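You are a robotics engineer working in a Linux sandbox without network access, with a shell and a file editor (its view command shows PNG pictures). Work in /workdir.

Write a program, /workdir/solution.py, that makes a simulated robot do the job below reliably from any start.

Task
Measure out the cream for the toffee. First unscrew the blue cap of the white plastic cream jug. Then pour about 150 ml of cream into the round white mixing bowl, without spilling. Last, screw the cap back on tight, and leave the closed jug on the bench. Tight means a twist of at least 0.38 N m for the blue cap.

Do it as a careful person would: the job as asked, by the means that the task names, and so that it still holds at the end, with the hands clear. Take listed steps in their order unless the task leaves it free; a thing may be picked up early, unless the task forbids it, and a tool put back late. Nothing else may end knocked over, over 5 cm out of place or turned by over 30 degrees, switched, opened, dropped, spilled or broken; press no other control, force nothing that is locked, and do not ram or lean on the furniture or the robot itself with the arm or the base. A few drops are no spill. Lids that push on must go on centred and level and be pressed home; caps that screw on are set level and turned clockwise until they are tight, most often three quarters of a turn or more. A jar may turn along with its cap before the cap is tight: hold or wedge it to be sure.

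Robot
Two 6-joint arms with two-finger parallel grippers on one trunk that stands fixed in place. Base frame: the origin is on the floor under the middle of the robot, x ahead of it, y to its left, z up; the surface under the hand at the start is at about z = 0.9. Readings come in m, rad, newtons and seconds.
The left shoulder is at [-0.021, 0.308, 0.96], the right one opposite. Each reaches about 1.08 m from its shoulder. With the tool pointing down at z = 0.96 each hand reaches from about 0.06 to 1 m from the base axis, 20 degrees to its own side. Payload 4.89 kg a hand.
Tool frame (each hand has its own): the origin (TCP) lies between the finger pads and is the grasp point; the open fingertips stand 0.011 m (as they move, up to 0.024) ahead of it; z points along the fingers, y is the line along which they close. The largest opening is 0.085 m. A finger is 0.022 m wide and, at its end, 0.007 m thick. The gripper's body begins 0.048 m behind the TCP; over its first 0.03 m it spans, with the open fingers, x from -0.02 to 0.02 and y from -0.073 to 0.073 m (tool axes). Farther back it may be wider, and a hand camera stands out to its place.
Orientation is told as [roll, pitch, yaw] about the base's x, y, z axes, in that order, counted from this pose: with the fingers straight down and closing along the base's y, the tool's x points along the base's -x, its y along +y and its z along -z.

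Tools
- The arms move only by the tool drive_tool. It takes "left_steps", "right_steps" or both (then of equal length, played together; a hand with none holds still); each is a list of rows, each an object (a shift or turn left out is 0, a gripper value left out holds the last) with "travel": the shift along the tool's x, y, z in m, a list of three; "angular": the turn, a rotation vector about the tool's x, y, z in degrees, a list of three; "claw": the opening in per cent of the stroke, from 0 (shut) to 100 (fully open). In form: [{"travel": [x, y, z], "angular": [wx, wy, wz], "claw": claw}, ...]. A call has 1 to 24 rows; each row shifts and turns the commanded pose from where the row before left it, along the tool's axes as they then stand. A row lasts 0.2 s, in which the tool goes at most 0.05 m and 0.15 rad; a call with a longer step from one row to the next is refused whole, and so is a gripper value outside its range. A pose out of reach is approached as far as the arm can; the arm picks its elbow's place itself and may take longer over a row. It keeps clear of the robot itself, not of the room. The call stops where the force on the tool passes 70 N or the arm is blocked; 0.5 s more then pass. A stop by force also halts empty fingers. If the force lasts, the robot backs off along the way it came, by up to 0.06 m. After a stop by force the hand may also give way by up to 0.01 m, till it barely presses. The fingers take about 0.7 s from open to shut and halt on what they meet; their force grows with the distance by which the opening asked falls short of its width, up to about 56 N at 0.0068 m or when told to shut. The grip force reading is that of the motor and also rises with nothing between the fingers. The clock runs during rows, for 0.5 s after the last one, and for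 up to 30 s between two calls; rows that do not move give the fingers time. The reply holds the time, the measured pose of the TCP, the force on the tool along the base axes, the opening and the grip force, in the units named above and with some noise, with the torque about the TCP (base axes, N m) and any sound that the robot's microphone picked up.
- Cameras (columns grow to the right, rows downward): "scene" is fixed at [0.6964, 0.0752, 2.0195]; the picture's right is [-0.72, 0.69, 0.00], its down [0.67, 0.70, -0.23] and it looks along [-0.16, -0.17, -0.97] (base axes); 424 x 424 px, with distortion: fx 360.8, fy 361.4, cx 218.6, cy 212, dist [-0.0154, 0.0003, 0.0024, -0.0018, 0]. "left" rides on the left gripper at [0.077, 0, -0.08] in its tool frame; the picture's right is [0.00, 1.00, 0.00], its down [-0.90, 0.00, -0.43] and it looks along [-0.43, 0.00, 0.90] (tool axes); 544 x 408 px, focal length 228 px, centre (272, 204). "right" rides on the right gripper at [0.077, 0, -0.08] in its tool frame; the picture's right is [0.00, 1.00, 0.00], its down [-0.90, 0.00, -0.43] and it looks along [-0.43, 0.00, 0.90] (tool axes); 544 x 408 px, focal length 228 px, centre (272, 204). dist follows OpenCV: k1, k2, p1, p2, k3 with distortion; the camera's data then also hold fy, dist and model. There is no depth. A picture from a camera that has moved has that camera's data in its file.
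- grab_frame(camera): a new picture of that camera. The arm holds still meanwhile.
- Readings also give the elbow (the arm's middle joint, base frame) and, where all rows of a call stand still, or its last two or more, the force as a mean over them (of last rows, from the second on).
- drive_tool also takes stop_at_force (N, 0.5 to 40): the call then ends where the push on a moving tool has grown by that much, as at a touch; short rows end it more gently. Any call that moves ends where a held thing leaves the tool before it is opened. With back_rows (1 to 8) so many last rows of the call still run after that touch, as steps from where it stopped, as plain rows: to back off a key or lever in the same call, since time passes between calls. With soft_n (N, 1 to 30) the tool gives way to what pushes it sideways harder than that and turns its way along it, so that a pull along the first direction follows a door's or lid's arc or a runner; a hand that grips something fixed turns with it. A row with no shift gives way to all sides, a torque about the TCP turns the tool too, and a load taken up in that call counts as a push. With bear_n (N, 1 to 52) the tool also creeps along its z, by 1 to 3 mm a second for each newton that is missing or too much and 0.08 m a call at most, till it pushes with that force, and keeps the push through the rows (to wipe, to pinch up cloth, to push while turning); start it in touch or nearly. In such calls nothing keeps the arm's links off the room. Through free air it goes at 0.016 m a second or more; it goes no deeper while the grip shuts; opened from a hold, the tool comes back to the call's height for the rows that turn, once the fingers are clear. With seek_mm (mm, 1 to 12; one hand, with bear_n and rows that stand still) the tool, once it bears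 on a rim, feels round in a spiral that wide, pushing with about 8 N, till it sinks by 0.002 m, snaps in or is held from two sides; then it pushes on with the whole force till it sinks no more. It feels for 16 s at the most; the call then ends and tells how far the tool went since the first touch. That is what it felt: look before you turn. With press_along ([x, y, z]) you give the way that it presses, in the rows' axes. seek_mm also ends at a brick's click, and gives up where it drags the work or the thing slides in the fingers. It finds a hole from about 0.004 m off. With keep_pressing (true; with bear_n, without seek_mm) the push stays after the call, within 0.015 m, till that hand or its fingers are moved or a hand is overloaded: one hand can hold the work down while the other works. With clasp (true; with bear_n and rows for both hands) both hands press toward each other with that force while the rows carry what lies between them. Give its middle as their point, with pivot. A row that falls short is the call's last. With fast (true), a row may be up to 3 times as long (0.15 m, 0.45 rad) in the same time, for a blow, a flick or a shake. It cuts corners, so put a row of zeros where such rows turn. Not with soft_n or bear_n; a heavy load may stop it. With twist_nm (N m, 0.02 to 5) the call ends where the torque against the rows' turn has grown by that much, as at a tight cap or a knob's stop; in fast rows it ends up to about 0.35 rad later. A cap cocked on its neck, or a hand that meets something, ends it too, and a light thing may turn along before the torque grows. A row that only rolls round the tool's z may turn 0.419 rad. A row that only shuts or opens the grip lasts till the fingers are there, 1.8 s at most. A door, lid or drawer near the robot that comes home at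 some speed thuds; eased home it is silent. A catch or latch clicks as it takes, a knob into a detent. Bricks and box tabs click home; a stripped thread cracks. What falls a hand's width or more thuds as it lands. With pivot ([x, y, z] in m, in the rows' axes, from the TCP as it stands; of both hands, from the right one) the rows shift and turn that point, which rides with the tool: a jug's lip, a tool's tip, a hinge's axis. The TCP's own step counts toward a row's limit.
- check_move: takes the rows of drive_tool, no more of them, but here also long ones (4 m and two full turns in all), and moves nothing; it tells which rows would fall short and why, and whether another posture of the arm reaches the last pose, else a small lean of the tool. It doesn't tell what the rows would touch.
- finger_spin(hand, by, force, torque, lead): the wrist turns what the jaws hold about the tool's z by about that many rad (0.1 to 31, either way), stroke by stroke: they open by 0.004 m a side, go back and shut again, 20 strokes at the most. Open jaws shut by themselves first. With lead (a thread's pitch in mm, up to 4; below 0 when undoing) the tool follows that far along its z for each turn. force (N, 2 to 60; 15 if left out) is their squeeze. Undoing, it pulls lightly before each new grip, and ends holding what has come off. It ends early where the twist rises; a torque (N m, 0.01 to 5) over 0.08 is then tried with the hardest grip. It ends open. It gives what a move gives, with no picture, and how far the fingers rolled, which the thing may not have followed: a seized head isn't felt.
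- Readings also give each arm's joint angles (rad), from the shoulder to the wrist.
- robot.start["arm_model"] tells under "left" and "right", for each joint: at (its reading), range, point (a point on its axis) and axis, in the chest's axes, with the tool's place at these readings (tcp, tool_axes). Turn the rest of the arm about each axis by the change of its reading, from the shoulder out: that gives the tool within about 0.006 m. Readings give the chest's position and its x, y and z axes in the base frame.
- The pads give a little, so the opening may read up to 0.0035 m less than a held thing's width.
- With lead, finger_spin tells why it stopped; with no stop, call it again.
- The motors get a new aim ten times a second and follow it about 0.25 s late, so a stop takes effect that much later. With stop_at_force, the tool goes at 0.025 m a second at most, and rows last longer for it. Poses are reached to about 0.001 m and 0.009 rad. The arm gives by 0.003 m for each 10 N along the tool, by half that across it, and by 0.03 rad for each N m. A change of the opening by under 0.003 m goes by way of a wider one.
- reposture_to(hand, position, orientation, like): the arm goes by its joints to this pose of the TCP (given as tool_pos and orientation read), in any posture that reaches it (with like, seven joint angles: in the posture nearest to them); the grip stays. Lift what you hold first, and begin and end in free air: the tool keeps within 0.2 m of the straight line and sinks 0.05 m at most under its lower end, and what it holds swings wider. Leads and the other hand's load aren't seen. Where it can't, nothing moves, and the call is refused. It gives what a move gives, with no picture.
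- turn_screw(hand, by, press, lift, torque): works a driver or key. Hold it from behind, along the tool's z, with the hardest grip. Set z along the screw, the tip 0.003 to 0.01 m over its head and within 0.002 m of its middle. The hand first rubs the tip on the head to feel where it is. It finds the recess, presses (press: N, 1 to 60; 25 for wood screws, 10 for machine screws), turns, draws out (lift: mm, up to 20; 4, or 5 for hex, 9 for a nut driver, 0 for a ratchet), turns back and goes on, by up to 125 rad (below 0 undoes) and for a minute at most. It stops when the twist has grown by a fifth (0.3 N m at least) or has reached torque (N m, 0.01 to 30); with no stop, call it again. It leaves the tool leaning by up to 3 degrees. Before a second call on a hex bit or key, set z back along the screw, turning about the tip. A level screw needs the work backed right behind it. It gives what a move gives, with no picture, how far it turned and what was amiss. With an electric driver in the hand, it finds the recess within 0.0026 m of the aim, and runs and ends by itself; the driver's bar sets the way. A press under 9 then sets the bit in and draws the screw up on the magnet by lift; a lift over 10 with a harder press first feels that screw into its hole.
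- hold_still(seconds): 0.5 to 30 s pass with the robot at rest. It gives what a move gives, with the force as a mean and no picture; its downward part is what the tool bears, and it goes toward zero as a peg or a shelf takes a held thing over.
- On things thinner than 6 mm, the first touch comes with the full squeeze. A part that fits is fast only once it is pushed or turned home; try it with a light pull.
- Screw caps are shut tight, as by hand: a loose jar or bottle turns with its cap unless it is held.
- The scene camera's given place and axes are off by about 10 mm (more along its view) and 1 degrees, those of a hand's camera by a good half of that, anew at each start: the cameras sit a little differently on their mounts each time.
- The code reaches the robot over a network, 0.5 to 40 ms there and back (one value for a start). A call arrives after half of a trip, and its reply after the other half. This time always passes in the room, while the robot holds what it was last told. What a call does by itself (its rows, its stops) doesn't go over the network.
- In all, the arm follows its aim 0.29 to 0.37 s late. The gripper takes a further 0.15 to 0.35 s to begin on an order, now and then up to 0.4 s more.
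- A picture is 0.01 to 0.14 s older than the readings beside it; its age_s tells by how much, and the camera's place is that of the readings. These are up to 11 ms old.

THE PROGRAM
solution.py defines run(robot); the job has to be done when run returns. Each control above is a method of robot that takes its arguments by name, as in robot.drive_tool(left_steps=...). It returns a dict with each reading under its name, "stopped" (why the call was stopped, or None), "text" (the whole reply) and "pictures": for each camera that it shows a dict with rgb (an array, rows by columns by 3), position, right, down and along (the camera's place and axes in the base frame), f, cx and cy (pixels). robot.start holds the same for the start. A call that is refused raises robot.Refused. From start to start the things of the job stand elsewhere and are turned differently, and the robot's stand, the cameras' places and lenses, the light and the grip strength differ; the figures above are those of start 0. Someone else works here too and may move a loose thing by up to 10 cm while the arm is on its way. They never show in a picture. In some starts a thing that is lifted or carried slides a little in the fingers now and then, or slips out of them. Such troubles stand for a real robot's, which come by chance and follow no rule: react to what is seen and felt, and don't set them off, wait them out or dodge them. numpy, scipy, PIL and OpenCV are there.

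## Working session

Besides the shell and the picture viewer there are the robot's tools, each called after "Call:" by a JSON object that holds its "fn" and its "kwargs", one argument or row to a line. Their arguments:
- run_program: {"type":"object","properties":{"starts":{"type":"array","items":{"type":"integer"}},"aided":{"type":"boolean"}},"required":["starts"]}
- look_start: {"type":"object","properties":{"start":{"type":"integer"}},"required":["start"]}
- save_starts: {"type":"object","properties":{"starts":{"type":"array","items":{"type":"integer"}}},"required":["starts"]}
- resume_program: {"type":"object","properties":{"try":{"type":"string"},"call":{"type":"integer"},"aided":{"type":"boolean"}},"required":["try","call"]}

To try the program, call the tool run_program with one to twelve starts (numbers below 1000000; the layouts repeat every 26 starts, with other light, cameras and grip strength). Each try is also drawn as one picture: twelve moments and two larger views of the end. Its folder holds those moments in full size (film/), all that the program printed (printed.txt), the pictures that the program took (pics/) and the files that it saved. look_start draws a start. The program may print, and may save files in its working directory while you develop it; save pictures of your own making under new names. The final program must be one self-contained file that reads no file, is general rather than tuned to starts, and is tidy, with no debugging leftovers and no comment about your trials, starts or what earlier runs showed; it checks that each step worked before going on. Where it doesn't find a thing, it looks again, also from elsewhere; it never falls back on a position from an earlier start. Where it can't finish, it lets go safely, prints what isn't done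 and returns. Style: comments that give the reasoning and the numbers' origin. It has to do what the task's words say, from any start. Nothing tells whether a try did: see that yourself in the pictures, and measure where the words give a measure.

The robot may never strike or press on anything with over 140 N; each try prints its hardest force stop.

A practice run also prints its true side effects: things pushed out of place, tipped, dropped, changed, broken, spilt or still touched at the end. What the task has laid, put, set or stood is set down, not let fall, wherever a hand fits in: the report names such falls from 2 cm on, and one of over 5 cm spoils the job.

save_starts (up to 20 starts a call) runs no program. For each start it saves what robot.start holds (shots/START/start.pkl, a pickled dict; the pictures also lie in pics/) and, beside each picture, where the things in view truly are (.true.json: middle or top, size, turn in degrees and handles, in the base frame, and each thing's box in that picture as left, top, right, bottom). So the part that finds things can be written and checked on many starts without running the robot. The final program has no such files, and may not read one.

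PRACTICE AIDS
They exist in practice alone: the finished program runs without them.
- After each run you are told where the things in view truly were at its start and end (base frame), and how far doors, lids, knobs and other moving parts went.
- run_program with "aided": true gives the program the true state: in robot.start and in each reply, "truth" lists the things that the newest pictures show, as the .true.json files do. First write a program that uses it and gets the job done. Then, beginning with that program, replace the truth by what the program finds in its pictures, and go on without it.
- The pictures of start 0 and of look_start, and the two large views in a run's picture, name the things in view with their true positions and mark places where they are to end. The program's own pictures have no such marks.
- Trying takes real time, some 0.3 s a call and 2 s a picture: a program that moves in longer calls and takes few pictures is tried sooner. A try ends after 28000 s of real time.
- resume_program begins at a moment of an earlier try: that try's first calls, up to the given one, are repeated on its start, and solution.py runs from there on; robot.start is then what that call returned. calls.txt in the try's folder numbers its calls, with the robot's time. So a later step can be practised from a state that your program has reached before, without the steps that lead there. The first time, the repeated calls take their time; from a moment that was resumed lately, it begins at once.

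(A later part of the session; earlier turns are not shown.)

```bash
cd /workdir; cat dev/p3.py
```

```text
# ---------------------------------------------------------------- pouring

WANTED_ML = 150
NEWTONS_PER_ML = 0.00981        # cream is as dense as water to within 1 %
EMPTY_JUG_NEWTONS = 0.5
# The tilt at which cream reaches the lip, by the millilitres in the jug; worked out from its shape.
FILL_ML, BRIM_DEGREES = [329, 538, 749, 963, 1200, 1327, 1410], [92, 88, 84, 80, 75, 70, 60]
ML_PER_DEGREE = 53              # the slope of that table
LIP = np.array([0.0, 0.014, JUG_HEIGHT])


class Gauge:
    """How much cream has left the jug, told from its weight at the wrist.

    A mean over T seconds is good to 0.12 N / sqrt(T), or 9 ml for 2 s: too rough to stop on. So a
    particle filter ties the weighings together by how a jug pours: the surplus that stands above
    the lip runs off with a time constant of some 9 s. That gives the amount to about 5 ml.
    """

    COUNT, NOISE = 6000, 0.12

    def __init__(self, hands, seconds):
        self.hands, self.random = hands, np.random.default_rng(0)
        self.full = self.random.normal(hands.weigh("left", seconds), self.NOISE / np.sqrt(seconds), self.COUNT)
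        self.lag = np.exp(self.random.uniform(np.log(4), np.log(16), self.COUNT))
        self.poured, self.surplus = np.zeros(self.COUNT), np.zeros(self.COUNT)
        self.time = hands.reading["t"]

    def amount(self):
        return self.poured.mean()

    def flow(self):
        return np.mean(np.maximum(self.surplus, 0) / self.lag)

    def brim(self):
        left = (self.full.mean() - EMPTY_JUG_NEWTONS) / NEWTONS_PER_ML - self.amount()
        return np.interp(left, FILL_ML, BRIM_DEGREES)

    def begin(self):
        """The hand is at the brim's tilt; the jug, sagging in the pads, lags it by an unknown angle."""
        self.surplus = ML_PER_DEGREE * self.random.uniform(-17, 4, self.COUNT)
        self.time = self.hands.reading["t"]

    def tipped(self, degrees):
        self.surplus += self.random.normal(ML_PER_DEGREE * degrees, 8, self.COUNT)

    def weigh(self, seconds):
        weight = self.hands.weigh("left", seconds)
        elapsed, self.time = self.hands.reading["t"] - self.time, self.hands.reading["t"]
        # One guess in a hundred allows for the jug having just turned in the fingers.
        self.surplus += self.random.normal(0, np.where(self.random.random(self.COUNT) < 0.01, 150, 3))
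        midway, gone = (np.maximum(self.surplus, 0) * (1 - np.exp(-t / self.lag))
                        for t in (elapsed - seconds / 2, elapsed))
        misfit = (self.full - NEWTONS_PER_ML * (self.poured + midway) - weight) ** 2 * seconds / self.NOISE ** 2
        odds = np.cumsum(np.exp((misfit.min() - misfit) / 2))
        kept = np.searchsorted(odds / odds[-1], (np.arange(self.COUNT) + 0.5) / self.COUNT)
        self.full, self.lag = self.full[kept], self.lag[kept] * self.random.lognormal(0, 0.03, self.COUNT)
        self.poured, self.surplus = (self.poured + gone)[kept], (self.surplus - gone)[kept]
        log("weigh", seconds, (self.full.mean() - weight) / NEWTONS_PER_ML, "est", self.amount(), self.poured.std(), "surplus", np.percentile(self.surplus, [25, 75]), "lag", self.lag.mean(), self.full.mean())


class Pourer:
    """The left hand with the open jug in it, steered by the jug's lip."""

    LIFT = 0.03 * UP

    def __init__(self, hands, place, yaw):
        self.hands, self.yaw = hands, yaw
        tcp, axes = hands.pose("left")
        self.lip = place + turn(yaw * UP) @ LIP
        self.pivot = (self.lip - tcp) @ axes        # the lip in the tool frame
        self.grip = turn(-yaw * UP) @ axes          # the tool's axes in the jug's frame
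        self.way = straight((tcp + self.LIFT, axes), (tcp + self.LIFT, axes), 1)
        hands.move("left", tcp + self.LIFT, pace=0.2)

    def plan(self, tilt):
        """Lay out the way to the bowl, arriving at this tilt (degrees), with the yaw that leaves most room.

        The jug tips as it goes, which keeps it low and the wrist under the shelf. The lip ends short
        of the bowl's middle, as the stream leaps ahead, and as low as the fingers clear the rim.
        """
        bowl, best = self.hands.room.bowl, -np.inf
        for yaw in np.radians([-10, 0, -20, 10, -30, -40]):
            lips = bowl + [(-0.025, -0.2, 0.09), (0, -0.1, 0.095), (0, -0.03, 0.085)] @ turn(yaw * UP).T
            stations = np.column_stack([[self.lip + self.LIFT, *lips], [self.yaw, (self.yaw + 2 * yaw) / 3, yaw, yaw],
                                        -np.radians([0, tilt / 2, tilt - 6, tilt])])
            steps = np.vstack([np.linspace(a, b, 15) for a, b in zip(stations, stations[1:])])
            axes = Rotation.from_euler("ZX", steps[:, 3:]).as_matrix() @ self.grip
            way = steps[:, :3] - axes @ self.pivot, axes
            gap = min(self.hands.room_at("left", *way, with_jug=False).min(), 0.003)
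            if gap > best:
                best, chosen = gap, way
        if best < -0.01:        # the model has the fingers open, 0.013 further out than they are
            raise Trouble("there is no room to pour")
        log("pour plan", best, chosen[0][-1])
        return chosen

    def go_to_bowl(self, tilt):
        self.way = self.plan(tilt)
        if self.hands.follow("left", self.way, pace=0.5, stop_at_force=6):
            raise Trouble("the jug slipped or met something on its way to the bowl")

    def follow_bowl(self, tilt):
        """Hop to where the bowl now is, high enough for all of the jug to clear its rim."""
        way, hop = self.plan(tilt), 0.07 * UP
        self.hands.move("left", self.way[0][-1] + hop, pace=0.3)
        for height in (hop, 0):
            self.hands.move("left", way[0][-1] + height, way[1][-1], pace=0.3)
        self.way = way

    def tip(self, degrees):
        count = int(abs(degrees) // 3) + 1
        rows = [{"angular": (-self.grip[0] * degrees / count).tolist()}] * count
        stop = self.hands.drive("left", rows, pivot=self.pivot.tolist())
        if stop:
            raise Trouble(stop)

    def trickle(self, gauge):
        """Keep a thin stream running, thinner toward the end, till the gauge tells the wanted amount."""
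        for _ in range(50):
            gauge.weigh(2)
            missing = WANTED_ML - gauge.amount()
            # It runs on for half a weighing and the tip back; and too little can be mended, too much can't.
            if missing < 4 + 1.7 * gauge.flow():
                return
            # A surplus of 45 ml makes 5 ml a second. Going by the upper quartile errs toward too little.
            degrees = min((min(missing + 8, 45) - np.percentile(gauge.surplus, 75)) / ML_PER_DEGREE, 1)
            if not -0.5 < degrees < 0.15:
                self.tip(degrees)
                gauge.tipped(degrees)
        raise Trouble("the cream does not run")

    def measure_out(self, gauge):
        """Pour, stop the stream, weigh at leisure, and top up if it is short."""
        gauge.begin()
        for _ in range(4):
            self.trickle(gauge)
            self.tip(-4)
            gauge.tipped(-4)
            gauge.weigh(15)
            if gauge.amount() > WANTED_ML - 8:
                return

    def come_back(self):
        """Back along the way from wherever the hand is on it; higher up, if the jug has slid down and touches."""
        tcps, axes = self.way
        for higher in (0.0, 0.02, 0.04):
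            self.hands.weigh("left", 1)     # an empty hand must not sweep back to where the jug may stand
            tcp, now = self.hands.pose("left")
            i = (np.linalg.norm(tcps - tcp, axis=1) + 0.1 * np.linalg.norm(axes - now, axis=(1, 2))).argmin()
            way = np.array([tcp, *(tcps[i::-1] + higher * UP)]), np.array([now, *axes[i::-1]])
            if not self.hands.follow("left", way, pace=0.5, stop_at_force=6):
                return


# ---------------------------------------------------------------- the job

# The jug is worked on to the right of the scale, clear of shelf and rack, with its handle turned
# away from the left hand. Its body is wider than the jaws, so that hand takes it by the waist; a
# roll of the wrist then tips it to the left, over the bowl.
WORK_SPOT, WORK_YAW = np.array([-0.12, -0.30, 0.0]), np.radians(-25)
WAIST, WAIST_LEAN = 0.177 * UP, np.radians(70)
WAIST_WIDTH, CAP_WIDTH, NECK_WIDTH = 0.059, 0.043, 0.031
CREAM_Z = BENCH_Z + 0.057               # the jug's centre of mass, with about a litre in it
TOP_GRIP_Z = CAP_ON_JUG + 0.005         # the fingertips just clear the handle
HOVER_Z = CAP_ON_JUG + 0.085            # from here the hand's camera sees the whole jug, past a held cap
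OVER_JUG = tool_axes(WORK_YAW + np.pi / 2)      # the camera to the side, from where the handle shows best
# Where a hand waits and looks over the bench: x, y, z from the foot of the scale, yaw, lean.
LOOKOUTS = {"left": [(-0.22, 0.08, 0.42, 0.0, 0.4), (-0.3, 0.0, 0.45, -0.7, 0.5)],
            "right": [(-0.33, -0.4, 0.42, 0.0, 0.3), (-0.15, -0.3, 0.45, 0.5, 0.0), (-0.2, -0.42, 0.35, 0.3, 0.7)]}
CAP_WAITS = np.array([-0.17, -0.42, 0.36])      # clear of the tipped jug, in sight of the bowl
JUG_SCORE = 0.42        # the jug's outline matches the jug by 0.5 to 0.9, and clutter by 0.2 to 0.4


class Job:
    def __init__(self, robot):
        self.hands = Hands(robot)
        self.room = None
        self.place = self.yaw = None    # the jug, as last seen; None once that can't be trusted
        self.capped = True              # whether the cap sits on the jug
        self.screwed = True             # and whether it is in its thread, rather than loose
        self.tight_z = None             # the cap's height before it was undone, as the right camera makes it
        self.gauge = None
        self.poured = False

    # ------------------------------------------------------------ looking

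    def survey(self):
        """Find the bowl, and with it the furniture; true up the cameras."""
        hands = self.hands
        for hand in OTHER:
            error, score = mount_error(View(hands.picture(hand)), *hands.pose(hand))
            log("mount", hand, error, score)
            if score > 0.3:
                hands.camera_error[hand] = error
        ahead = np.array([0.6, 0.05, BENCH_Z + SCALE_HEIGHT + BOWL_HEIGHT])
        for camera in ("scene", "left", "right"):
            rough, score = fit_bowl(hands.view(camera), ahead, 0.35)
            if score > 0.5:
                break
        else:
            hands.move("left", hands.pose("left")[0] + [-0.02, 0.04, 0.0])      # uncovers more, sees anew
            raise Trouble("the bowl is not to be seen")
        self.room = hands.room = Room(rough)
        # The scene camera's tilt makes up to 0.035 m on the bench; a hand's camera is nearer, and so better.
        for hand, lookout in (("left", 0), ("left", 1), ("right", 1)):
            self.park(hand, lookout)
            rim, score = fit_bowl(hands.view(hand), rough, 0.06)
            if score > 0.5:
                scene = hands.view("scene")
                rough, score = fit_bowl(scene, rim, 0.06)
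                if score > 0.45:
                    hands.camera_error["scene"] += scene.axes @ (rim - rough)
                self.room = hands.room = Room(rim)
                log("bowl", rim, rough, score)
                return
        raise Trouble("the cameras don't agree on the bowl")

    def park(self, hand, lookout=0, others_way=None):
        *offset, yaw, lean = LOOKOUTS[hand][lookout]
        self.hands.wait_near(hand, self.room.origin + offset, tool_axes(yaw, lean), others_way)

    def search(self, name, spot):
        """Apply `spot` to pictures from one place after another till it finds the thing."""
        found = spot(self.hands.view("scene"))
        for hand, lookout in (("right", 0), ("right", 1), ("right", 2), ("left", 1), ("left", 0)):
            if found is not None:
                break
            self.park(hand, lookout)
            found = spot(self.hands.view("scene"))
            if found is None:
                found = spot(self.hands.view(hand))
        if found is None:
            raise Trouble(f"the {name} is not to be seen")
        return found

    def spot_cap(self, view, heights, misfit=0.1):
        """The cap's middle, if it shows at one of these heights.

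        In full view it misfits by less than 0.06, the label's blue band by about 0.2 and more.
        """
        fits = [fit_cap(view, patch, z) for patch in blue_patches(view) for z in heights]
        log("spot_cap", [(f[0], round(f[2], 3)) for f in fits])
        fits = [fit for fit in fits if fit[2] < misfit and self.room.on_bench(fit[0])]
        return min(fits, key=lambda fit: fit[2])[0] if fits else None

    def spot_jug(self, view):
        """The jug's place and yaw: by its cap, or, while it is open, by its outline anywhere on the free bench."""
        if self.capped:
            cap = self.spot_cap(view, [CAP_ON_JUG], 0.16)
            fits = [] if cap is None else [fit_jug(view, cap, 0.012, True)]
        else:
            cells = [cell for cell in self.room.origin + lattice(0.6, 0.1) if self.room.is_free(cell, 0.0)]
            fits = [fit_jug(view, cell, 0.05, False) for cell in cells]
            fits = [fit for fit in fits if self.room.is_free(fit[0], 0.02)]
        best = max(fits, key=lambda fit: fit[2], default=(None, None, 0))
        log("spot_jug", *best, np.array(sorted(f[2] for f in fits)[-5:]))
        return best[:2] if best[2] > JUG_SCORE else None

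    def find_jug(self):
        if self.place is None:
            self.place, self.yaw = self.search("jug", self.spot_jug)
            self.room.jug = self.place

    def check_jug(self, hand, yaw=None):
        """Measure the jug from close by, to 2 mm, and see that nobody has moved it away."""
        view = self.hands.view(hand)
        near = self.spot_cap(view, [CAP_ON_JUG]) if self.capped else self.place
        if near is not None:
            place, yaw, score = fit_jug(view, near, 0.008 if self.capped else 0.032, self.capped, yaw)
            log("check_jug", near, place, np.degrees(yaw), score, "was", self.place, np.degrees(self.yaw))
            if self.capped:
                place = at_height(near, BENCH_Z)
            if score > (0.33 if self.capped else JUG_SCORE) and np.linalg.norm(place - self.place) < 0.035:
                self.place, self.yaw, self.room.jug = place, yaw, place
                return
        raise Trouble("the jug is not where it was")

    def check_bowl(self):
        """Find the bowl again; tells whether it has been moved."""
        for camera in ("scene", "right", "left"):
            rim, score = fit_bowl(self.hands.view(camera), self.room.bowl, 0.12)
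            log("check_bowl", camera, rim, score)
            if score > 0.45:
                moved = np.linalg.norm(rim - self.room.bowl) > 0.015
                if moved:
                    self.room.bowl = rim
                return moved
        raise Trouble("the bowl is not to be seen")

    def measure_cap(self, held):
< truncated lines 294-332 >
...e, with_other=False).min(1)
            gap[abs(np.diff(joints, axis=1)).max((1, 2)) > 2] = -1      # the wrist would pass its end
            # In order of weight: room to spare, getting done with one grip, the right hand, an upright
            # hand, and, as the open neck isn't round like the cap, a grip across its flat sides.
            askew = 0 if self.capped else abs(np.sin(2 * (yaw - self.yaw)))
            cost = (1000 * (gap < 0.008) + 100 * np.maximum(0.03 - gap, 0) + 0.5 * (hand == "left")
                    + (0.6 * (1 - part) * abs(needed) + 0.5 * lean + 0.3 * askew)[:, 0]
                    + 0.05 * np.nan_to_num(abs(joints[:, 0] - self.hands.joints(hand))).max(1))
            i = cost.argmin()
            plans.append((cost[i], hand, yaw[i, 0] - self.yaw, lean[i, 0], part[i, 0] * needed, joints[i]))
            log("plan", hand, cost[i], gap[i], np.degrees(plans[-1][2:5]))
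        if min(plans)[0] > 1000:
            raise Trouble("there is no room to take hold of the jug")
        return min(plans)[1:]

    def carry_jug(self):
        """Take the jug by its top toward the work spot."""
        hands = self.hands
        hand, across, lean, spin, joints = self.plan_carry()
        self.park(OTHER[hand], others_way=joints)
        axes = tool_axes(self.yaw + across, lean)
        hands.travel(hand, at_height(self.place, TOP_GRIP_Z) - 0.08 * axes[:, 2], axes)
        self.check_jug(hand, self.yaw)
        if not self.capped:
            axes = tool_axes(self.yaw + across, lean)
        top = at_height(self.place, TOP_GRIP_Z)
        self.reach(hand, top, axes, 0.045 * axes[:, 2])
        self.take(hand, CAP_WIDTH if self.capped else NECK_WIDTH)
        lift = 0.02 * UP        # low over the bench, but with room to slide a little in the fingers
        hands.move(hand, top + lift, pace=0.2)
        if not hands.bears(hand):
            self.capped = self.screwed
            raise Trouble("the jug did not come up with the hand")
        # Should it slide down till it meets the bench, the move ends there rather than drag it over.
        share = np.linspace(0, 1, 40)
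        way = self.carry_way(share) + lift, turn(share[:, None] * spin * UP) @ axes
        hands.follow(hand, way, pace=0.7, stop_at_force=4)
        self.yaw = wrap(self.yaw + turn_vector(hands.pose(hand)[1] @ axes.T)[2])
        self.set_down(hand, TOP_GRIP_Z - CREAM_Z)
        tcp, axes = hands.pose(hand)
        self.place = self.room.jug = at_height(tcp, BENCH_Z)
        hands.move(hand, tcp - 0.08 * axes[:, 2])

    def reach(self, hand, tcp, axes, approach):
        """Bring open fingers round a thing, feeling for a touch over the last stretch."""
        self.hands.move(hand, tcp - approach, axes)
        if self.hands.move(hand, tcp, axes, stop_at_force=3):
            self.hands.move(hand, tcp - approach, axes, pace=0.2)
            raise Trouble(f"the {hand} hand met something on its way in")
        self.hands.settle(hand, tcp, axes)

    def take(self, hand, width):
        self.hands.grip(hand, 0)
        if not self.holds(hand, width):
            raise Trouble(f"the {hand} hand shut to {self.hands.width(hand):.3f} m instead of {width} m")

    def set_down(self, hand, hang):
        """Stand the jug on the bench and let go. Its centre of mass is `hang` under the TCP."""
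        hands = self.hands
        weights, torques = zip(*[(hands.weigh(hand, 0.5), hands.reading[hand + "_wrist_torque"]) for _ in range(4)])
        weight = float(np.mean(weights))
        # A jug that has turned in the fingers pulls at the wrist like a pendulum; that tells its lean.
        tcp, axes = hands.pose(hand)
        lean = np.clip(at_height(np.mean(torques, 0), 0) / (weight * hang), -0.25, 0.25)
        log("set_down", weight, np.degrees(lean))
        if np.linalg.norm(lean) > 0.02:
            hands.move(hand, tcp, turn(lean) @ axes)
        if not hands.move(hand, tcp - 0.08 * UP, pace=0.07, stop_at_force=0.75 * weight):
            raise Trouble("the bench was not felt under the jug")
        hands.grip(hand, 100)

    def hover(self):
        self.hands.travel("right", at_height(self.place, HOVER_Z), OVER_JUG)
        self.check_jug("right")

    def at_work_spot(self):
        return np.linalg.norm(self.place - self.room.origin - WORK_SPOT) < 0.035 and abs(self.yaw - WORK_YAW) < 0.25

    def hold_jug(self):
        """Get the jug to the work spot and into the left hand, with the right hand over it."""
        if self.holds("left", WAIST_WIDTH):
            return
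        self.find_jug()
        for _ in range(5):
            if self.at_work_spot():
                if np.linalg.norm(self.hands.pose("left")[0] - at_height(self.place, HOVER_Z)) < 0.12:
                    self.park("left")
                self.hover()
                if self.at_work_spot():
                    break
            self.carry_jug()
        else:
            raise Trouble("the jug could not be brought to the work spot")
        self.hands.travel("left", self.place + WAIST - 0.11 * heading(self.yaw), tool_axes(self.yaw, WAIST_LEAN))
        self.check_jug("right", self.yaw)
        self.reach("left", self.place + WAIST, tool_axes(self.yaw, WAIST_LEAN), 0.065 * heading(self.yaw))
        self.take("left", WAIST_WIDTH)
        self.check_jug("right", self.yaw)

    # ------------------------------------------------------------ handling the cap

    def reach_cap(self):
        self.reach("right", at_height(self.place, TOP_GRIP_Z + 0.002), OVER_JUG, -0.025 * UP)

    def spin_cap(self, **how):
        """Turn the cap on the jug till finger_spin stops; gives why, and how far the fingers rolled."""
        rolled = 0.0
        for _ in range(3):
            stop = self.hands.call("finger_spin", hand="right", **how)
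            rolled += self.hands.reading.get("fingers rolled", 0.0)
            if stop:
                break
        return stop, rolled

    def seat_cap(self):
        """Set the held cap level on the neck, and let go of it."""
        hands = self.hands
        middle, lean = self.measure_cap(held=True)
        tcp, axes = hands.pose("right")
        # The picture tells the lean to about 0.05 rad; more than that is a cap that turned in the fingers.
        righting = turn(-lean) if np.linalg.norm(lean) > 0.07 else np.eye(3)
        # Started in its thread, the cap sits 0.003 m higher than tight; caught on the rim, 0.011 m or more.
        seated, axes = at_height(self.place, CAP_ON_JUG + 0.003) + righting @ (tcp - middle), righting @ axes
        hands.settle("right", seated + 0.02 * UP, axes)
        hands.move("right", seated - 0.008 * UP, axes, pace=0.04, stop_at_force=4)
        log("touch", hands.pose("right")[0] - seated)
        for _ in range(3):      # it may sink in two stages, off the rim and then off the thread
            if hands.pose("right")[0][2] > seated[2] + 0.002:
                hands.drive("right", [{}] * 3, bear_n=8, seek_mm=6)
                log("seek", hands.pose("right")[0] - seated)
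        if not -0.008 < hands.pose("right")[0][2] - seated[2] < 0.003:
            raise Trouble("the cap did not find the neck")
        hands.grip("right", 100)
        self.capped = True
        hands.move("right", at_height(self.place, HOVER_Z), OVER_JUG)
        self.check_jug("right", self.yaw)

    def over_bench(self, *points):
        """Take the right hand over the roomiest of these points on the bench; gives its axes and its way out."""
        hands = self.hands
        yaw, lean = (np.radians(a.ravel()) for a in np.meshgrid(np.arange(-165, 180, 15), [0, 15, 30]))
        axes = tool_axes(yaw, lean)
        gaps = np.min([[hands.room_at("right", at_height(point, BENCH_Z + z), axes) for point in points]
                       for z in (0.05, 0.1)], 0)
        cost = 0.02 * lean - 0.001 * np.cos(yaw) - np.minimum(gaps, 0.025)
        for i, j in zip(*np.unravel_index(np.argsort(cost, None)[:6], cost.shape)):
            over = at_height(points[i], BENCH_Z + 0.1)
            for back in (0.2 * UP, 0.12 * UP, 0.1 * axes[j, :, 2], 0 * UP):     # beside the jug, come in straight
                way_in = straight((over + back, axes[j]), (over, axes[j]), 8)
                if hands.room_at("right", *way_in).min() > 0.01 and hands.route("right", over + back, axes[j]):
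                    hands.travel("right", over + back, axes[j])
                    hands.move("right", over, axes[j])
                    return axes[j], over + back
        raise Trouble("the right hand can't get down to the bench")

    def fetch_cap(self):
        """If the cap has left the hand, look for it; pick it up unless it has dropped back on the neck."""
        hands = self.hands
        if self.capped or self.holds("right", CAP_WIDTH):
            return
        self.stand_back()
        cap = self.search("cap", lambda view: self.spot_cap(view, [CAP_ON_BENCH, CAP_ON_JUG]))
        self.capped = cap[2] > BENCH_Z + JUG_HEIGHT / 2
        if self.capped:
            return
        self.find_jug()
        axes, way_out = self.over_bench(cap)
        cap = self.spot_cap(hands.view("right"), [CAP_ON_BENCH])
        if cap is None or np.linalg.norm((cap - hands.pose("right")[0])[:2]) > 0.04:
            raise Trouble("the cap is not where it was")
        # The fingertips run 0.024 m ahead of the TCP as they shut.
        self.reach("right", at_height(cap, BENCH_Z + 0.025), axes, -0.02 * UP)
        self.take("right", CAP_WIDTH)
        hands.move("right", at_height(cap, BENCH_Z + 0.1))
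        hands.move("right", way_out)
        hands.wait_near("right", self.room.origin + CAP_WAITS, OVER_JUG)

    def lay_cap_down(self):
        if self.capped or not self.holds("right", CAP_WIDTH):
            return
        self.stand_back()
        self.find_jug()
        spots = self.room.origin + WORK_SPOT + circle(0.16, 12)[0]
        self.over_bench(*[spot for spot in spots if self.room.is_free(spot, 0.06)])
        self.hands.move("right", self.hands.pose("right")[0] - 0.1 * UP, pace=0.1, stop_at_force=4)
        self.hands.grip("right", 100)

    # ------------------------------------------------------------ the steps

    def unscrew(self):
        hands = self.hands
        if not self.capped:
            return
        self.hold_jug()
        if self.tight_z is None:
            self.tight_z = self.measure_cap(held=False)[0][2]
        self.reach_cap()
        # A loose cap is only lifted off: turned back any further, it would take the jug along.
        if not (self.screwed and "come off" in self.spin_cap(by=-12, force=50, torque=1.5, lead=-3)[0]):
            self.take("right", CAP_WIDTH)
        tcp = hands.pose("right")[0]
        self.capped = self.screwed = False
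        if hands.move("right", tcp + 0.02 * UP, pace=0.03, stop_at_force=20):
            self.capped = self.screwed = True
            raise Trouble("the cap still hangs on its thread")
        hands.move("right", at_height(tcp, HOVER_Z))

    def pour(self):
        hands = self.hands
        if self.poured:
            return
        self.fetch_cap()
        self.unscrew()
        self.hold_jug()
        hands.wait_near("right", self.room.origin + CAP_WAITS, OVER_JUG)
        if not self.holds("right", CAP_WIDTH):
            raise Trouble("the cap has left the hand")
        self.check_bowl()
        pourer = Pourer(hands, self.place, self.yaw)
        try:
            hands.weigh("left", 0.5)
            self.gauge = self.gauge or Gauge(hands, 20)
            # On the way the cream stays 12 degrees under the lip, more than a slide in the fingers makes.
            pourer.go_to_bowl(self.gauge.brim() - 12)
            if self.check_bowl():
                pourer.follow_bowl(self.gauge.brim() - 12)
            pourer.tip(11)
            pourer.measure_out(self.gauge)
            self.poured = True
        finally:
            pourer.come_back()
            # The jug has turned in the pads; let go, it stands plumb again for the cap.
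            self.set_down("left", BENCH_Z + WAIST[2] - CREAM_Z)
            hands.move("left", hands.pose("left")[0] - 0.11 * heading(self.yaw), pace=0.3)

    def screw_on(self):
        hands = self.hands
        self.fetch_cap()
        self.hold_jug()
        if not self.capped:
            self.seat_cap()
        self.check_seat(0.007)
        self.reach_cap()
        self.screwed = True
        # Half as much again as the 0.38 N m asked for: the wrist's reading is good to 0.02 N m.
        stop, rolled = self.spin_cap(by=14, force=30, torque=0.6, lead=3)
        if "rose to the torque" not in stop:
            raise Trouble(f"the cap did not come tight: {stop}")
        hands.grip("right", 100)
        hands.move("right", at_height(self.place, HOVER_Z))
        self.hover()
        # A cocked cap is tight as well, but early and high. Three quarters of a turn sink it by 0.003 m.
        self.check_seat(0.003 if rolled > np.pi else 0.0015)

    def check_seat(self, allowance):
        """Take the cap off again if it sits higher than it did at first by more than this."""
        high = self.measure_cap(held=False)[0][2] - self.tight_z
        log("HIGH", high * 1000)
        if high > allowance:
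            self.unscrew()
            raise Trouble("the cap went on crooked")

    def stand_back(self):
        """Let go of the jug and take both hands out of the way; a cap that is off stays in the hand."""
        if self.room is None:
            return
        self.place = None
        for hand in ("right", "left"):
            if self.hands.width(hand) < 0.08 and (hand == "left" or self.capped or not self.holds(hand, CAP_WIDTH)):
                self.hands.grip(hand, 100)
        for hand in ("right", "left"):
            self.hands.rise(hand, BENCH_Z + JUG_HEIGHT + 0.04)
            self.park(hand)

    def attempt(self, step, tries=8):
        """Run a step; after any trouble stand back and go at it afresh. Tells whether it was done."""
        for again in range(tries):
            try:
                if again:
                    self.stand_back()
                step()
                return True
            except Trouble as trouble:
                print(f"{step.__name__}: {trouble}")
        return False


def run(robot):
    job = Job(robot)
    opened = job.attempt(job.survey) and job.attempt(job.unscrew)
    if opened:
        job.attempt(job.pour)
    closed = opened and job.attempt(job.screw_on)       # an opened jug is closed even if nothing was poured
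    job.attempt(job.lay_cap_down, tries=3)
    clear = job.attempt(job.stand_back, tries=2)
    amount = job.gauge.amount() if job.gauge else 0.0
    for done, step in ((opened, "unscrewing the cap"), (job.poured and abs(amount - WANTED_ML) < 20, "pouring 150 ml"),
                       (closed, "screwing the cap on tight"), (clear, "taking the hands clear")):
        if not done:
            print("Not done:", step)
    print(f"Poured {amount:.0f} ml of cream, by weight.")
```

```bash
cd /workdir; sed -n 290,336p dev/p3.py; cat dev/dbg.py
```

```text
                return moved
        raise Trouble("the bowl is not to be seen")

    def measure_cap(self, held):
        """The middle and the lean of the cap before the right hand's camera."""
        view = self.hands.view("right")
        # The glossy pads mirror a held cap, so its outline is no good to the left and right.
        arcs = abs(COMPASS[:, 1]) >= (0.55 if held else 0)
        fits = [fit_cap(view, patch[arcs], level=not held) for patch in blue_patches(view)]
        fits = [fit for fit in fits if np.linalg.norm(fit[0] - self.hands.pose("right")[0]) < (0.04 if held else 0.12)]
        middle, lean, misfit = min(fits, key=lambda fit: fit[2], default=(None, None, 1))
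        log("measure_cap", middle, lean, misfit)
        if misfit > 0.1:
            raise Trouble("the cap is not to be seen")
        return middle, lean

    def holds(self, hand, width):
        return abs(self.hands.width(hand) - width) < 0.007

    # ------------------------------------------------------------ handling the jug

    def carry_way(self, share):
        """Points on the way of the jug's top to the work spot: first away from the scale, then along it."""
        share = share[:, None]
        shift = self.room.origin + WORK_SPOT - self.place
        return at_height(self.place, TOP_GRIP_Z) + shift * np.hstack([share ** 2, 1 - (1 - share) ** 2, share])

    def plan_carry(self):
        """A grip on the jug's top: hand, yaw from the handle, lean, the turn it can give the jug, joint angles.

        By the shelf or the rack only a leaning hand fits, and the whole turn may take a second grip.
        """
        needed = wrap(WORK_YAW - self.yaw)
        yaws = self.yaw + np.radians(np.arange(0, 360, 15))
        yaw, lean, part = (a.reshape(-1, 1) for a in np.meshgrid(yaws, np.radians([0, 20, 35, 50, 65]), [1, 0.5, 0]))
        share, back = np.array([0, *np.linspace(0, 1, 7), 1]), np.array([0.08] + [0] * 7 + [0.08])
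        axes = tool_axes(yaw + part * needed * share, lean)
        tcps = self.carry_way(share) - back[:, None] * axes[..., 2]
        plans = []
        # A cap that is loose or off belongs in the right hand, which leaves the open jug to the left.
        for hand in ("right", "left") if self.screwed else ("right",) if self.capped else ("left",):
            joints = self.hands.arms[hand].joints(tcps, axes)
            gap = self.hands.clearance(hand, joints, with_jug=False, with_other=False).min(1)
            gap[abs(np.diff(joints, axis=1)).max((1, 2)) > 2] = -1      # the wrist would pass its end
            # In order of weight: room to spare, getting done with one grip, the right hand, an upright
            # hand, and, as the open neck isn't round like the cap, a grip across its flat sides.
            askew = 0 if self.capped else abs(np.sin(2 * (yaw - self.yaw)))


# ---- development logging (not part of the final file)
import time as _time
np.set_printoptions(precision=4, suppress=True, linewidth=200)
_now = [0.0]
def log(*a):
    print(f"[{_now[0]:.0f}]", *[f"{x:.3f}" if isinstance(x, (float, np.floating)) else x for x in a])
_call = Hands.call
def _logged(self, control, **k):
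    stop = _call(self, control, **k)
    r = self.reading; _now[0] = r["t"]
    if stop or control == "finger_spin":
        log("  STOP", control, stop[:110], r.get("fingers rolled", ""))
    with open("trace.txt", "a") as f:
        print(r["t"], control, {a: (len(b) if a.endswith("steps") else b) for a, b in k.items()},
              *[(h[0], r[h + "_tool_pos"], r[h + "_orientation"], r.get(h + "_mean force", r[h + "_contact_force"]), r[h + "_wrist_torque"], r[h + "_grip_width"]) for h in OTHER], stop,
              [l for l in r["text"].split("\n") if not l.startswith(("left", "right", "chest", "t:", "truth", "stopped"))], file=f)
    return stop
Hands.call = _logged
_pic = Hands.picture
def _picture(self, camera):
    o = self.robot.grab_frame(camera=camera)
    for t in o.get("truth", []):
        if t["name"] in ("cream jug", "blue cap"):
            log("    true", t["name"], t["centre"], t["yaw"], t["tilt"])
    return o["pictures"][camera]
Hands.picture = _picture
_run = run
def run(robot):
    t0 = _time.time()
    try:
        _run(robot)
    except SystemExit:
        pass
    log("END real", _time.time() - t0, "cpu", _time.process_time())
```

```bash
cd /workdir; cat dev/p2.py
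```

```text
# ---------------------------------------------------------------- the arms and the room

class Trouble(Exception):
    """A step did not work out as it should; it may be tried again."""


def tool_axes(yaw, lean=0.0):
    """The tool with its fingers closing level, leaning from straight down so as to point along `yaw`."""
    return turn(np.multiply.outer(yaw, UP)) @ turn(np.multiply.outer(lean, [0, -1, 0])) @ TOOL_DOWN


def dot(a, b):
    return (a * b).sum(-1)


class Arm:
    """One arm in the posture it starts in (elbow up), with its links as chains of balls."""

    # Balls along the upper arm, elbow, forearm and three wrist links: how many, and their radius.
    LINKS = ((7, 0.055), (3, 0.06), (9, 0.042), (4, 0.045), (3, 0.045), (5, 0.043))
    # Balls in the tool frame (x, y, z, radius): the camera, the box opposite it, knuckles, open fingers.
    HAND = np.array([(0.08, 0, -0.092, 0.03), (-0.05, 0, -0.1, 0.032)] + [
        (0, s * y, z, r) for s in (-1, 1) for y, z, r in
        ((0.02, -0.066, 0.024), (0.052, -0.062, 0.024), (0.054, -0.032, 0.016), (0.047, -0.015, 0.012),
         (0.046, 0.002, 0.012))])
    RADII = np.concatenate([np.full(count, radius) for count, radius in LINKS] + [HAND[:, 3]])
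    NEAR_LINKS, WRIST_ON, GRIPPER = np.s_[:17], np.s_[19:], np.s_[29:]

    def __init__(self, start, hand):
        model = start["arm_model"][hand]
        points, axes = np.array(model["point"]), np.array(model["axis"])
        side = unit(points[1] - points[0])
        self.mirror = np.array([1.0, -1.0 if hand == "left" else 1.0, 1.0])
        self.base = points[0] + start["chest position"]
        self.offsets = (points[[1, 3, 5]] - points[0]) @ side
        self.upper, self.fore = (np.linalg.norm(np.cross(points[b] - points[a], side)) for a, b in ((1, 3), (3, 4)))
        self.wrist = abs((points[6] - points[5]) @ axes[5])
        self.tool = abs((model["tcp"] - points[5]) @ axes[6])
        # Stay off the joints' ends, and off a straight wrist, where the posture could flip.
        self.limits = np.delete(model["range"], 2, 0) + [0.15, -0.15]
        self.limits[4] = 0.35, np.pi - 0.35

    def joints(self, tcp, axes):
        """Joint angles for tool poses; NaN where one is out of reach."""
        x, z = axes[..., 0] * self.mirror, axes[..., 2] * self.mirror
        centre = (tcp - self.base) * self.mirror - self.tool * z
        with np.errstate(invalid="ignore"):
            pan = (np.arctan2(centre[..., 1], centre[..., 0])
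                   - np.arcsin(self.offsets[2] / np.hypot(centre[..., 0], centre[..., 1])))
            out, side = heading(pan), heading(pan + np.pi / 2)
            droop = np.arctan2(-dot(z, out), -z[..., 2])
            link = np.cos(droop)[..., None] * out - np.sin(droop)[..., None] * UP
            far, high = dot(centre - self.wrist * link, out), dot(centre - self.wrist * link, UP)
            elbow = np.arccos((far ** 2 + high ** 2 - self.upper ** 2 - self.fore ** 2) / (2 * self.upper * self.fore))
        lift = np.arctan2(far, high) - np.arctan2(self.fore * np.sin(elbow), self.upper + self.fore * np.cos(elbow))
        roll = np.arctan2(dot(np.cross(x, link), z), -dot(link, x))
        return np.stack([pan, lift, elbow, lift + elbow - droop, np.arccos(np.clip(dot(z, side), -1, 1)), roll], -1)

    def shape(self, joints):
        """The TCP, the tool's axes and the balls' middles at these joint angles."""
        pan, lift, elbow, bend, swing, roll = np.moveaxis(joints[..., None], -2, 0)
        out, side = heading(pan[..., 0]), heading(pan[..., 0] + np.pi / 2)
        droop = lift + elbow - bend
        link = np.cos(droop) * out - np.sin(droop) * UP
        z = np.cos(swing) * side - np.sin(swing) * (np.sin(droop) * out + np.cos(droop) * UP)
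        x = -np.cos(roll) * link - np.sin(roll) * np.cross(z, link)
        at_elbow = self.upper * (np.sin(lift) * out + np.cos(lift) * UP)
        at_wrist = at_elbow + self.fore * (np.sin(lift + elbow) * out + np.cos(lift + elbow) * UP)
        a, b, c = (offset * side for offset in self.offsets)
        centre = at_wrist + c + self.wrist * link
        ends = ((a, at_elbow + a), (at_elbow + b + 0.02 * side, at_elbow + a + 0.01 * side),
                (at_elbow + b, at_wrist + b), (at_wrist + b - 0.015 * side, at_wrist + c),
                (at_wrist + c - 0.015 * link, centre), (centre - 0.015 * z, centre + (self.tool - 0.1) * z))
        links = np.concatenate([np.linspace(*pair, count, axis=-2) for pair, (count, _) in zip(ends, self.LINKS)], -2)
        tcp = self.base + (centre + self.tool * z) * self.mirror
        x, z = x * self.mirror, z * self.mirror
        axes = np.stack([x, np.cross(z, x), z], -1)
        hand = tcp[..., None, :] + self.HAND[:, :3] @ np.swapaxes(axes, -1, -2)
        return tcp, axes, np.concatenate([self.base + links * self.mirror, hand], -2)


class Room:
    """The kitchen's furniture, laid out from where the bowl is first seen on its scale."""

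    # Boxes as (x from, x to, y from, y to, z from, z to): x and y from the middle of the scale's
    # platform, z from the bench top. They were measured in the camera pictures, to about 0.01 m.
    FURNITURE = np.array([
        (-0.30, 9, -9, 9, -9, 0),                       # bench
        (-0.37, 9, -9, -0.63, -9, 9),                   # tray rack
        (0.115, 9, -9, 9, 0.395, 9),                    # shelves, with all that is on them
        (0.12, 0.16, -0.57, -0.53, 0, 9),               # their post
        (0.26, 9, -9, 9, 0, 9),                         # socket and back rail
        (-0.175, 0.1, -0.105, 0.105, 0, SCALE_HEIGHT),  # scale
        (-0.21, 9, 0.16, 9, 0, 0.08)])                  # hob
    PAN_TOP, PAN_RADIUS = (0.02, 0.32, 0.215), 0.17     # with its handles
    TRUNK = np.array([(-0.06, 0.17, -0.55, 0.55, 0, 0.8), (-0.06, 0.03, -0.03, 0.03, 0, 9)])    # beam, mast

    def __init__(self, bowl):
        self.origin = at_height(bowl, BENCH_Z)
        self.bowl = bowl
        self.jug = None                 # the jug's place while it stands free, else None

    def distance(self, points, with_jug=True):
        boxes = np.vstack([self.FURNITURE + np.repeat(self.origin, 2), self.TRUNK])
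        beyond = np.maximum(boxes[:, 0::2] - points[..., None, :], points[..., None, :] - boxes[:, 1::2])
        nearest = (np.linalg.norm(np.maximum(beyond, 0), axis=-1) + np.minimum(beyond.max(-1), 0)).min(-1)
        drums = [(self.origin + self.PAN_TOP, self.PAN_RADIUS), (self.bowl, BOWL_RADIUS + 0.006)]   # with its spout
        if with_jug and self.jug is not None:
            drums += [(self.jug + 0.222 * UP, 0.077), (self.jug + 0.252 * UP, CAP_RADIUS)]      # handle, cap
        for top, radius in drums:
            beyond = np.stack([np.linalg.norm((points - top)[..., :2], axis=-1) - radius, (points - top)[..., 2]])
            nearest = np.minimum(nearest, np.linalg.norm(np.maximum(beyond, 0), axis=0) + np.minimum(beyond.max(0), 0))
        return nearest

    def on_bench(self, point):
        x, y, _ = point - self.origin
        return -0.33 < x < 0.26 and -0.63 < y < 0.3

    def is_free(self, point, radius):
        """Whether a place on the bench has this much free room round it."""
        return self.on_bench(point) and self.distance(at_height(point, BENCH_Z + 0.07), with_jug=False) > radius


def gap_between(balls, radii, others, other_radii):
    squares = (dot(balls, balls)[..., None] + dot(others, others)[..., None, :]
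               - 2 * balls @ np.swapaxes(others, -1, -2))
    return (np.sqrt(abs(squares)) - radii[:, None] - other_radii).min((-1, -2))


def straight(start, end, count=60):
    """Poses on the straight way from one pose (TCP, axes) to another."""
    share = np.linspace(0, 1, count)[:, None]
    return start[0] + share * (end[0] - start[0]), turn(share * turn_vector(end[1] @ start[1].T)) @ start[1]


class Hands:
    """The robot's controls in the base frame, with moves that keep off the room."""

    MARGIN = 0.04       # from the room and the other arm; the room is known to about 0.015

    def __init__(self, robot):
        self.robot, self.reading = robot, robot.start
        self.arms = {hand: Arm(robot.start, hand) for hand in OTHER}
        self.room = None
        self.camera_error = {camera: np.zeros(3) for camera in ("scene", "left", "right")}

    def call(self, control, **arguments):
        try:
            self.reading = getattr(self.robot, control)(**arguments)
        except self.robot.Refused as refusal:
            raise Trouble(f"{control} was refused: {refusal}") from refusal
        return self.reading["stopped"] or ""

    def drive(self, hand, rows, **options):
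        return self.call("drive_tool", **{hand + "_steps": rows}, **options)

    def pose(self, hand):
        spin = Rotation.from_euler("xyz", self.reading[hand + "_orientation"]).as_matrix()
        return np.array(self.reading[hand + "_tool_pos"]), spin @ TOOL_DOWN

    def joints(self, hand):
        return np.delete(self.reading[hand + "_joint angles"], 2)

    def balls(self, hand):
        return self.arms[hand].shape(self.joints(hand))[2]

    def width(self, hand):
        return self.reading[hand + "_grip_width"]

    def grip(self, hand, percent):
        self.drive(hand, [{"claw": percent}])
        return self.width(hand)

    def bears(self, hand):
        """Whether the jug, of 9 to 10 N, hangs in a hand. A single reading is good to about 1 N."""
        return self.reading[hand + "_contact_force"][2] < -4 and self.width(hand) > 0.02

    def weigh(self, hand, seconds):
        """The mean weight (N) of the jug in a hand."""
        self.call("hold_still", seconds=seconds)
        if not self.bears(hand):
            raise Trouble(f"the jug no longer hangs in the {hand} hand")
        return -self.reading[hand + "_mean force"][2]

    def picture(self, camera):
        return self.robot.grab_frame(camera=camera)["pictures"][camera]

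    def view(self, camera):
        view = View(self.picture(camera))
        view.eye += self.camera_error[camera] @ view.axes
        for hand in OTHER:
            view.hide(self.balls(hand), Arm.RADII + (0.01 if camera == "scene" else 0))
        return view

    def clearance(self, hand, joints, with_jug=True, with_other=True):
        """The arm's least distance from anything at these joint angles; -1 where it can't take them."""
        arm = self.arms[hand]
        within = ((joints > arm.limits[:, 0]) & (joints < arm.limits[:, 1])).all(-1)
        return np.where(within, self.gap(hand, np.nan_to_num(joints), with_jug, with_other), -1.0)

    def gap(self, hand, joints, with_jug=True, with_other=True):
        balls, radii = self.arms[hand].shape(joints)[2], Arm.RADII
        gaps = [(self.room.distance(balls, with_jug) - radii).min(-1),
                gap_between(balls[..., Arm.GRIPPER, :], radii[Arm.GRIPPER],
                            balls[..., Arm.NEAR_LINKS, :], radii[Arm.NEAR_LINKS])]
        if with_other:
            gaps.append(gap_between(balls, radii, self.balls(OTHER[hand]), radii))
        return np.min(gaps, 0)

    def room_at(self, hand, tcp, axes, **options):
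        return self.clearance(hand, self.arms[hand].joints(tcp, axes), **options)

    def follow(self, hand, path, pace=1.0, **options):
        """Drive through closely spaced poses. Pace 1 is 0.2 m/s or 0.6 rad/s, four fifths of the limit.

        Tells whether a touch that was asked for ended the move; any other stop is trouble.
        """
        tcps, axes = path
        turns = Rotation.from_matrix(axes)
        effort = np.maximum(np.linalg.norm(np.diff(tcps, axis=0), axis=1) / 0.04,
                            (turns[:-1].inv() * turns[1:]).magnitude() / 0.12) / pace
        progress = np.append(0, np.cumsum(effort + 1e-9))
        # The first and last row of each call are half as long, so that the cream isn't jerked about.
        calls = int(np.ceil(progress[-1] / 23))
        lengths = np.array([0.5] + [1.0] * (int(np.ceil(progress[-1] / calls)) - 1) + [0.5])
        marks = np.append(0, np.cumsum(np.tile(lengths, calls)))
        marks = np.minimum(marks / marks[-1] * progress[-1], progress[-1])
        tcps = np.stack([np.interp(marks, progress, column) for column in tcps.T], -1)
        turns = Slerp(progress, turns)(marks)
        rows = [{"travel": shift.tolist(), "angular": spin.tolist()} for shift, spin in
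                zip(turns[:-1].inv().apply(np.diff(tcps, axis=0)), (turns[:-1].inv() * turns[1:]).as_rotvec(True))]
        for i in range(0, len(rows), len(lengths)):
            stop = self.drive(hand, rows[i:i + len(lengths)], **options)
            if "as much as was asked" in stop:
                return True
            if stop:
                raise Trouble(stop)
        return False

    def move(self, hand, tcp, axes=None, pace=0.5, **options):
        """A straight move."""
        now = self.pose(hand)
        return self.follow(hand, straight(now, (tcp, now[1] if axes is None else axes)), pace, **options)

    def settle(self, hand, tcp, axes):
        """A straight move that ends within 1 mm: a long one alone misses by up to 3 mm."""
        for _ in range(3):
            now = self.pose(hand)
            if np.linalg.norm(now[0] - tcp) < 0.001 and np.linalg.norm(turn_vector(axes @ now[1].T)) < 0.012:
                break
            self.move(hand, tcp, axes)

    def route(self, hand, tcp, axes):
        """Poses along a free way to a pose, or None: the joints' direct way, bent at two points as needed."""
        arm, start = self.arms[hand], self.joints(hand)
        goal = arm.joints(tcp, axes)
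        if self.clearance(hand, goal) < 0:
            return None
        share = np.linspace(0, 1, 37)
        direct = start + share[:, None] * (goal - start)
        bumps = np.stack([np.interp(share, [0, 1 / 3, 2 / 3, 1], row) for row in np.eye(4)[1:3]], -1)
        # Where an end of the way is nearer to something than the margin, the way need only draw off from there.
        first, last = self.gap(hand, direct[[0, -1]]) - 0.003
        wanted = np.minimum(self.MARGIN, np.minimum(first + 0.15 * share, last + 0.15 * (1 - share)))
        low, high = np.minimum(arm.limits[:, 0], start), np.maximum(arm.limits[:, 1], start)
        random = np.random.default_rng(0)
        bends = np.zeros((1, 2, 6))
        for spread in (0.1, 0.2, 0.4, 0.4, 0.2, 0.2, 0.1, 0.1, 0.05, 0):
            ways = np.clip(direct + bumps @ bends, low, high)
            gaps = self.gap(hand, ways)
            lack = np.maximum(wanted - gaps, 0)
            best = np.argmin(100 * (lack.max(1) + lack.mean(1)) + np.linalg.norm(bends, axis=(1, 2)))
            if lack[best].max() < 0.003:
                break
            bends = bends[best] + spread * random.normal(size=(80, 2, 6)) * np.linspace(0, 1, 80)[:, None, None]
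        return None if (gaps[best] < np.minimum(wanted - 0.004, 0.015)).any() else arm.shape(ways[best])[:2]

    def travel(self, hand, tcp, axes):
        """Go to a pose through free air."""
        if abs(self.arms[hand].joints(tcp, axes) - self.joints(hand)).max() < 0.02:
            return
        way = self.route(hand, tcp, axes)
        if way is None:
            raise Trouble(f"no free way for the {hand} arm to {np.round(tcp, 3)}")
        self.follow(hand, way)

    def wait_near(self, hand, tcp, axes, others_way=None):
        """Go to the roomy place nearest to `tcp`, clear also of the joint angles that the other arm is to take."""
        tcps = tcp + lattice(0.15, 0.03, 0.06) + 0.06 * UP
        joints = self.arms[hand].joints(tcps, axes)
        gap = self.clearance(hand, joints)
        if others_way is not None:
            balls = self.arms[hand].shape(np.nan_to_num(joints))[2]
            for others in self.arms[OTHER[hand]].shape(others_way)[2]:
                gap = np.minimum(gap, gap_between(balls, Arm.RADII, others, Arm.RADII))
        cost = np.linalg.norm(tcps - tcp, axis=1) + 20 * np.maximum(self.MARGIN + 0.01 - gap, 0)
        self.travel(hand, tcps[cost.argmin()], axes)

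    def rise(self, hand, z):
        """Take a hand straight up, or up and back where a shelf is over it, till all of it is above z."""
        tcp, axes = self.pose(hand)
        short = z - (self.balls(hand)[:, 2] - Arm.RADII)[Arm.WRIST_ON].min()
        if short > 0:
            ends = [tcp + short * UP - [back, 0, 0] for back in (0, 0.04, 0.08, 0.14, 0.2)]
            rooms = [self.room_at(hand, *straight((tcp, axes), (end, axes), 8), with_jug=False)[1:].min()
                     for end in ends]
            self.move(hand, ends[np.argmax(np.minimum(rooms, 0.02))])
```

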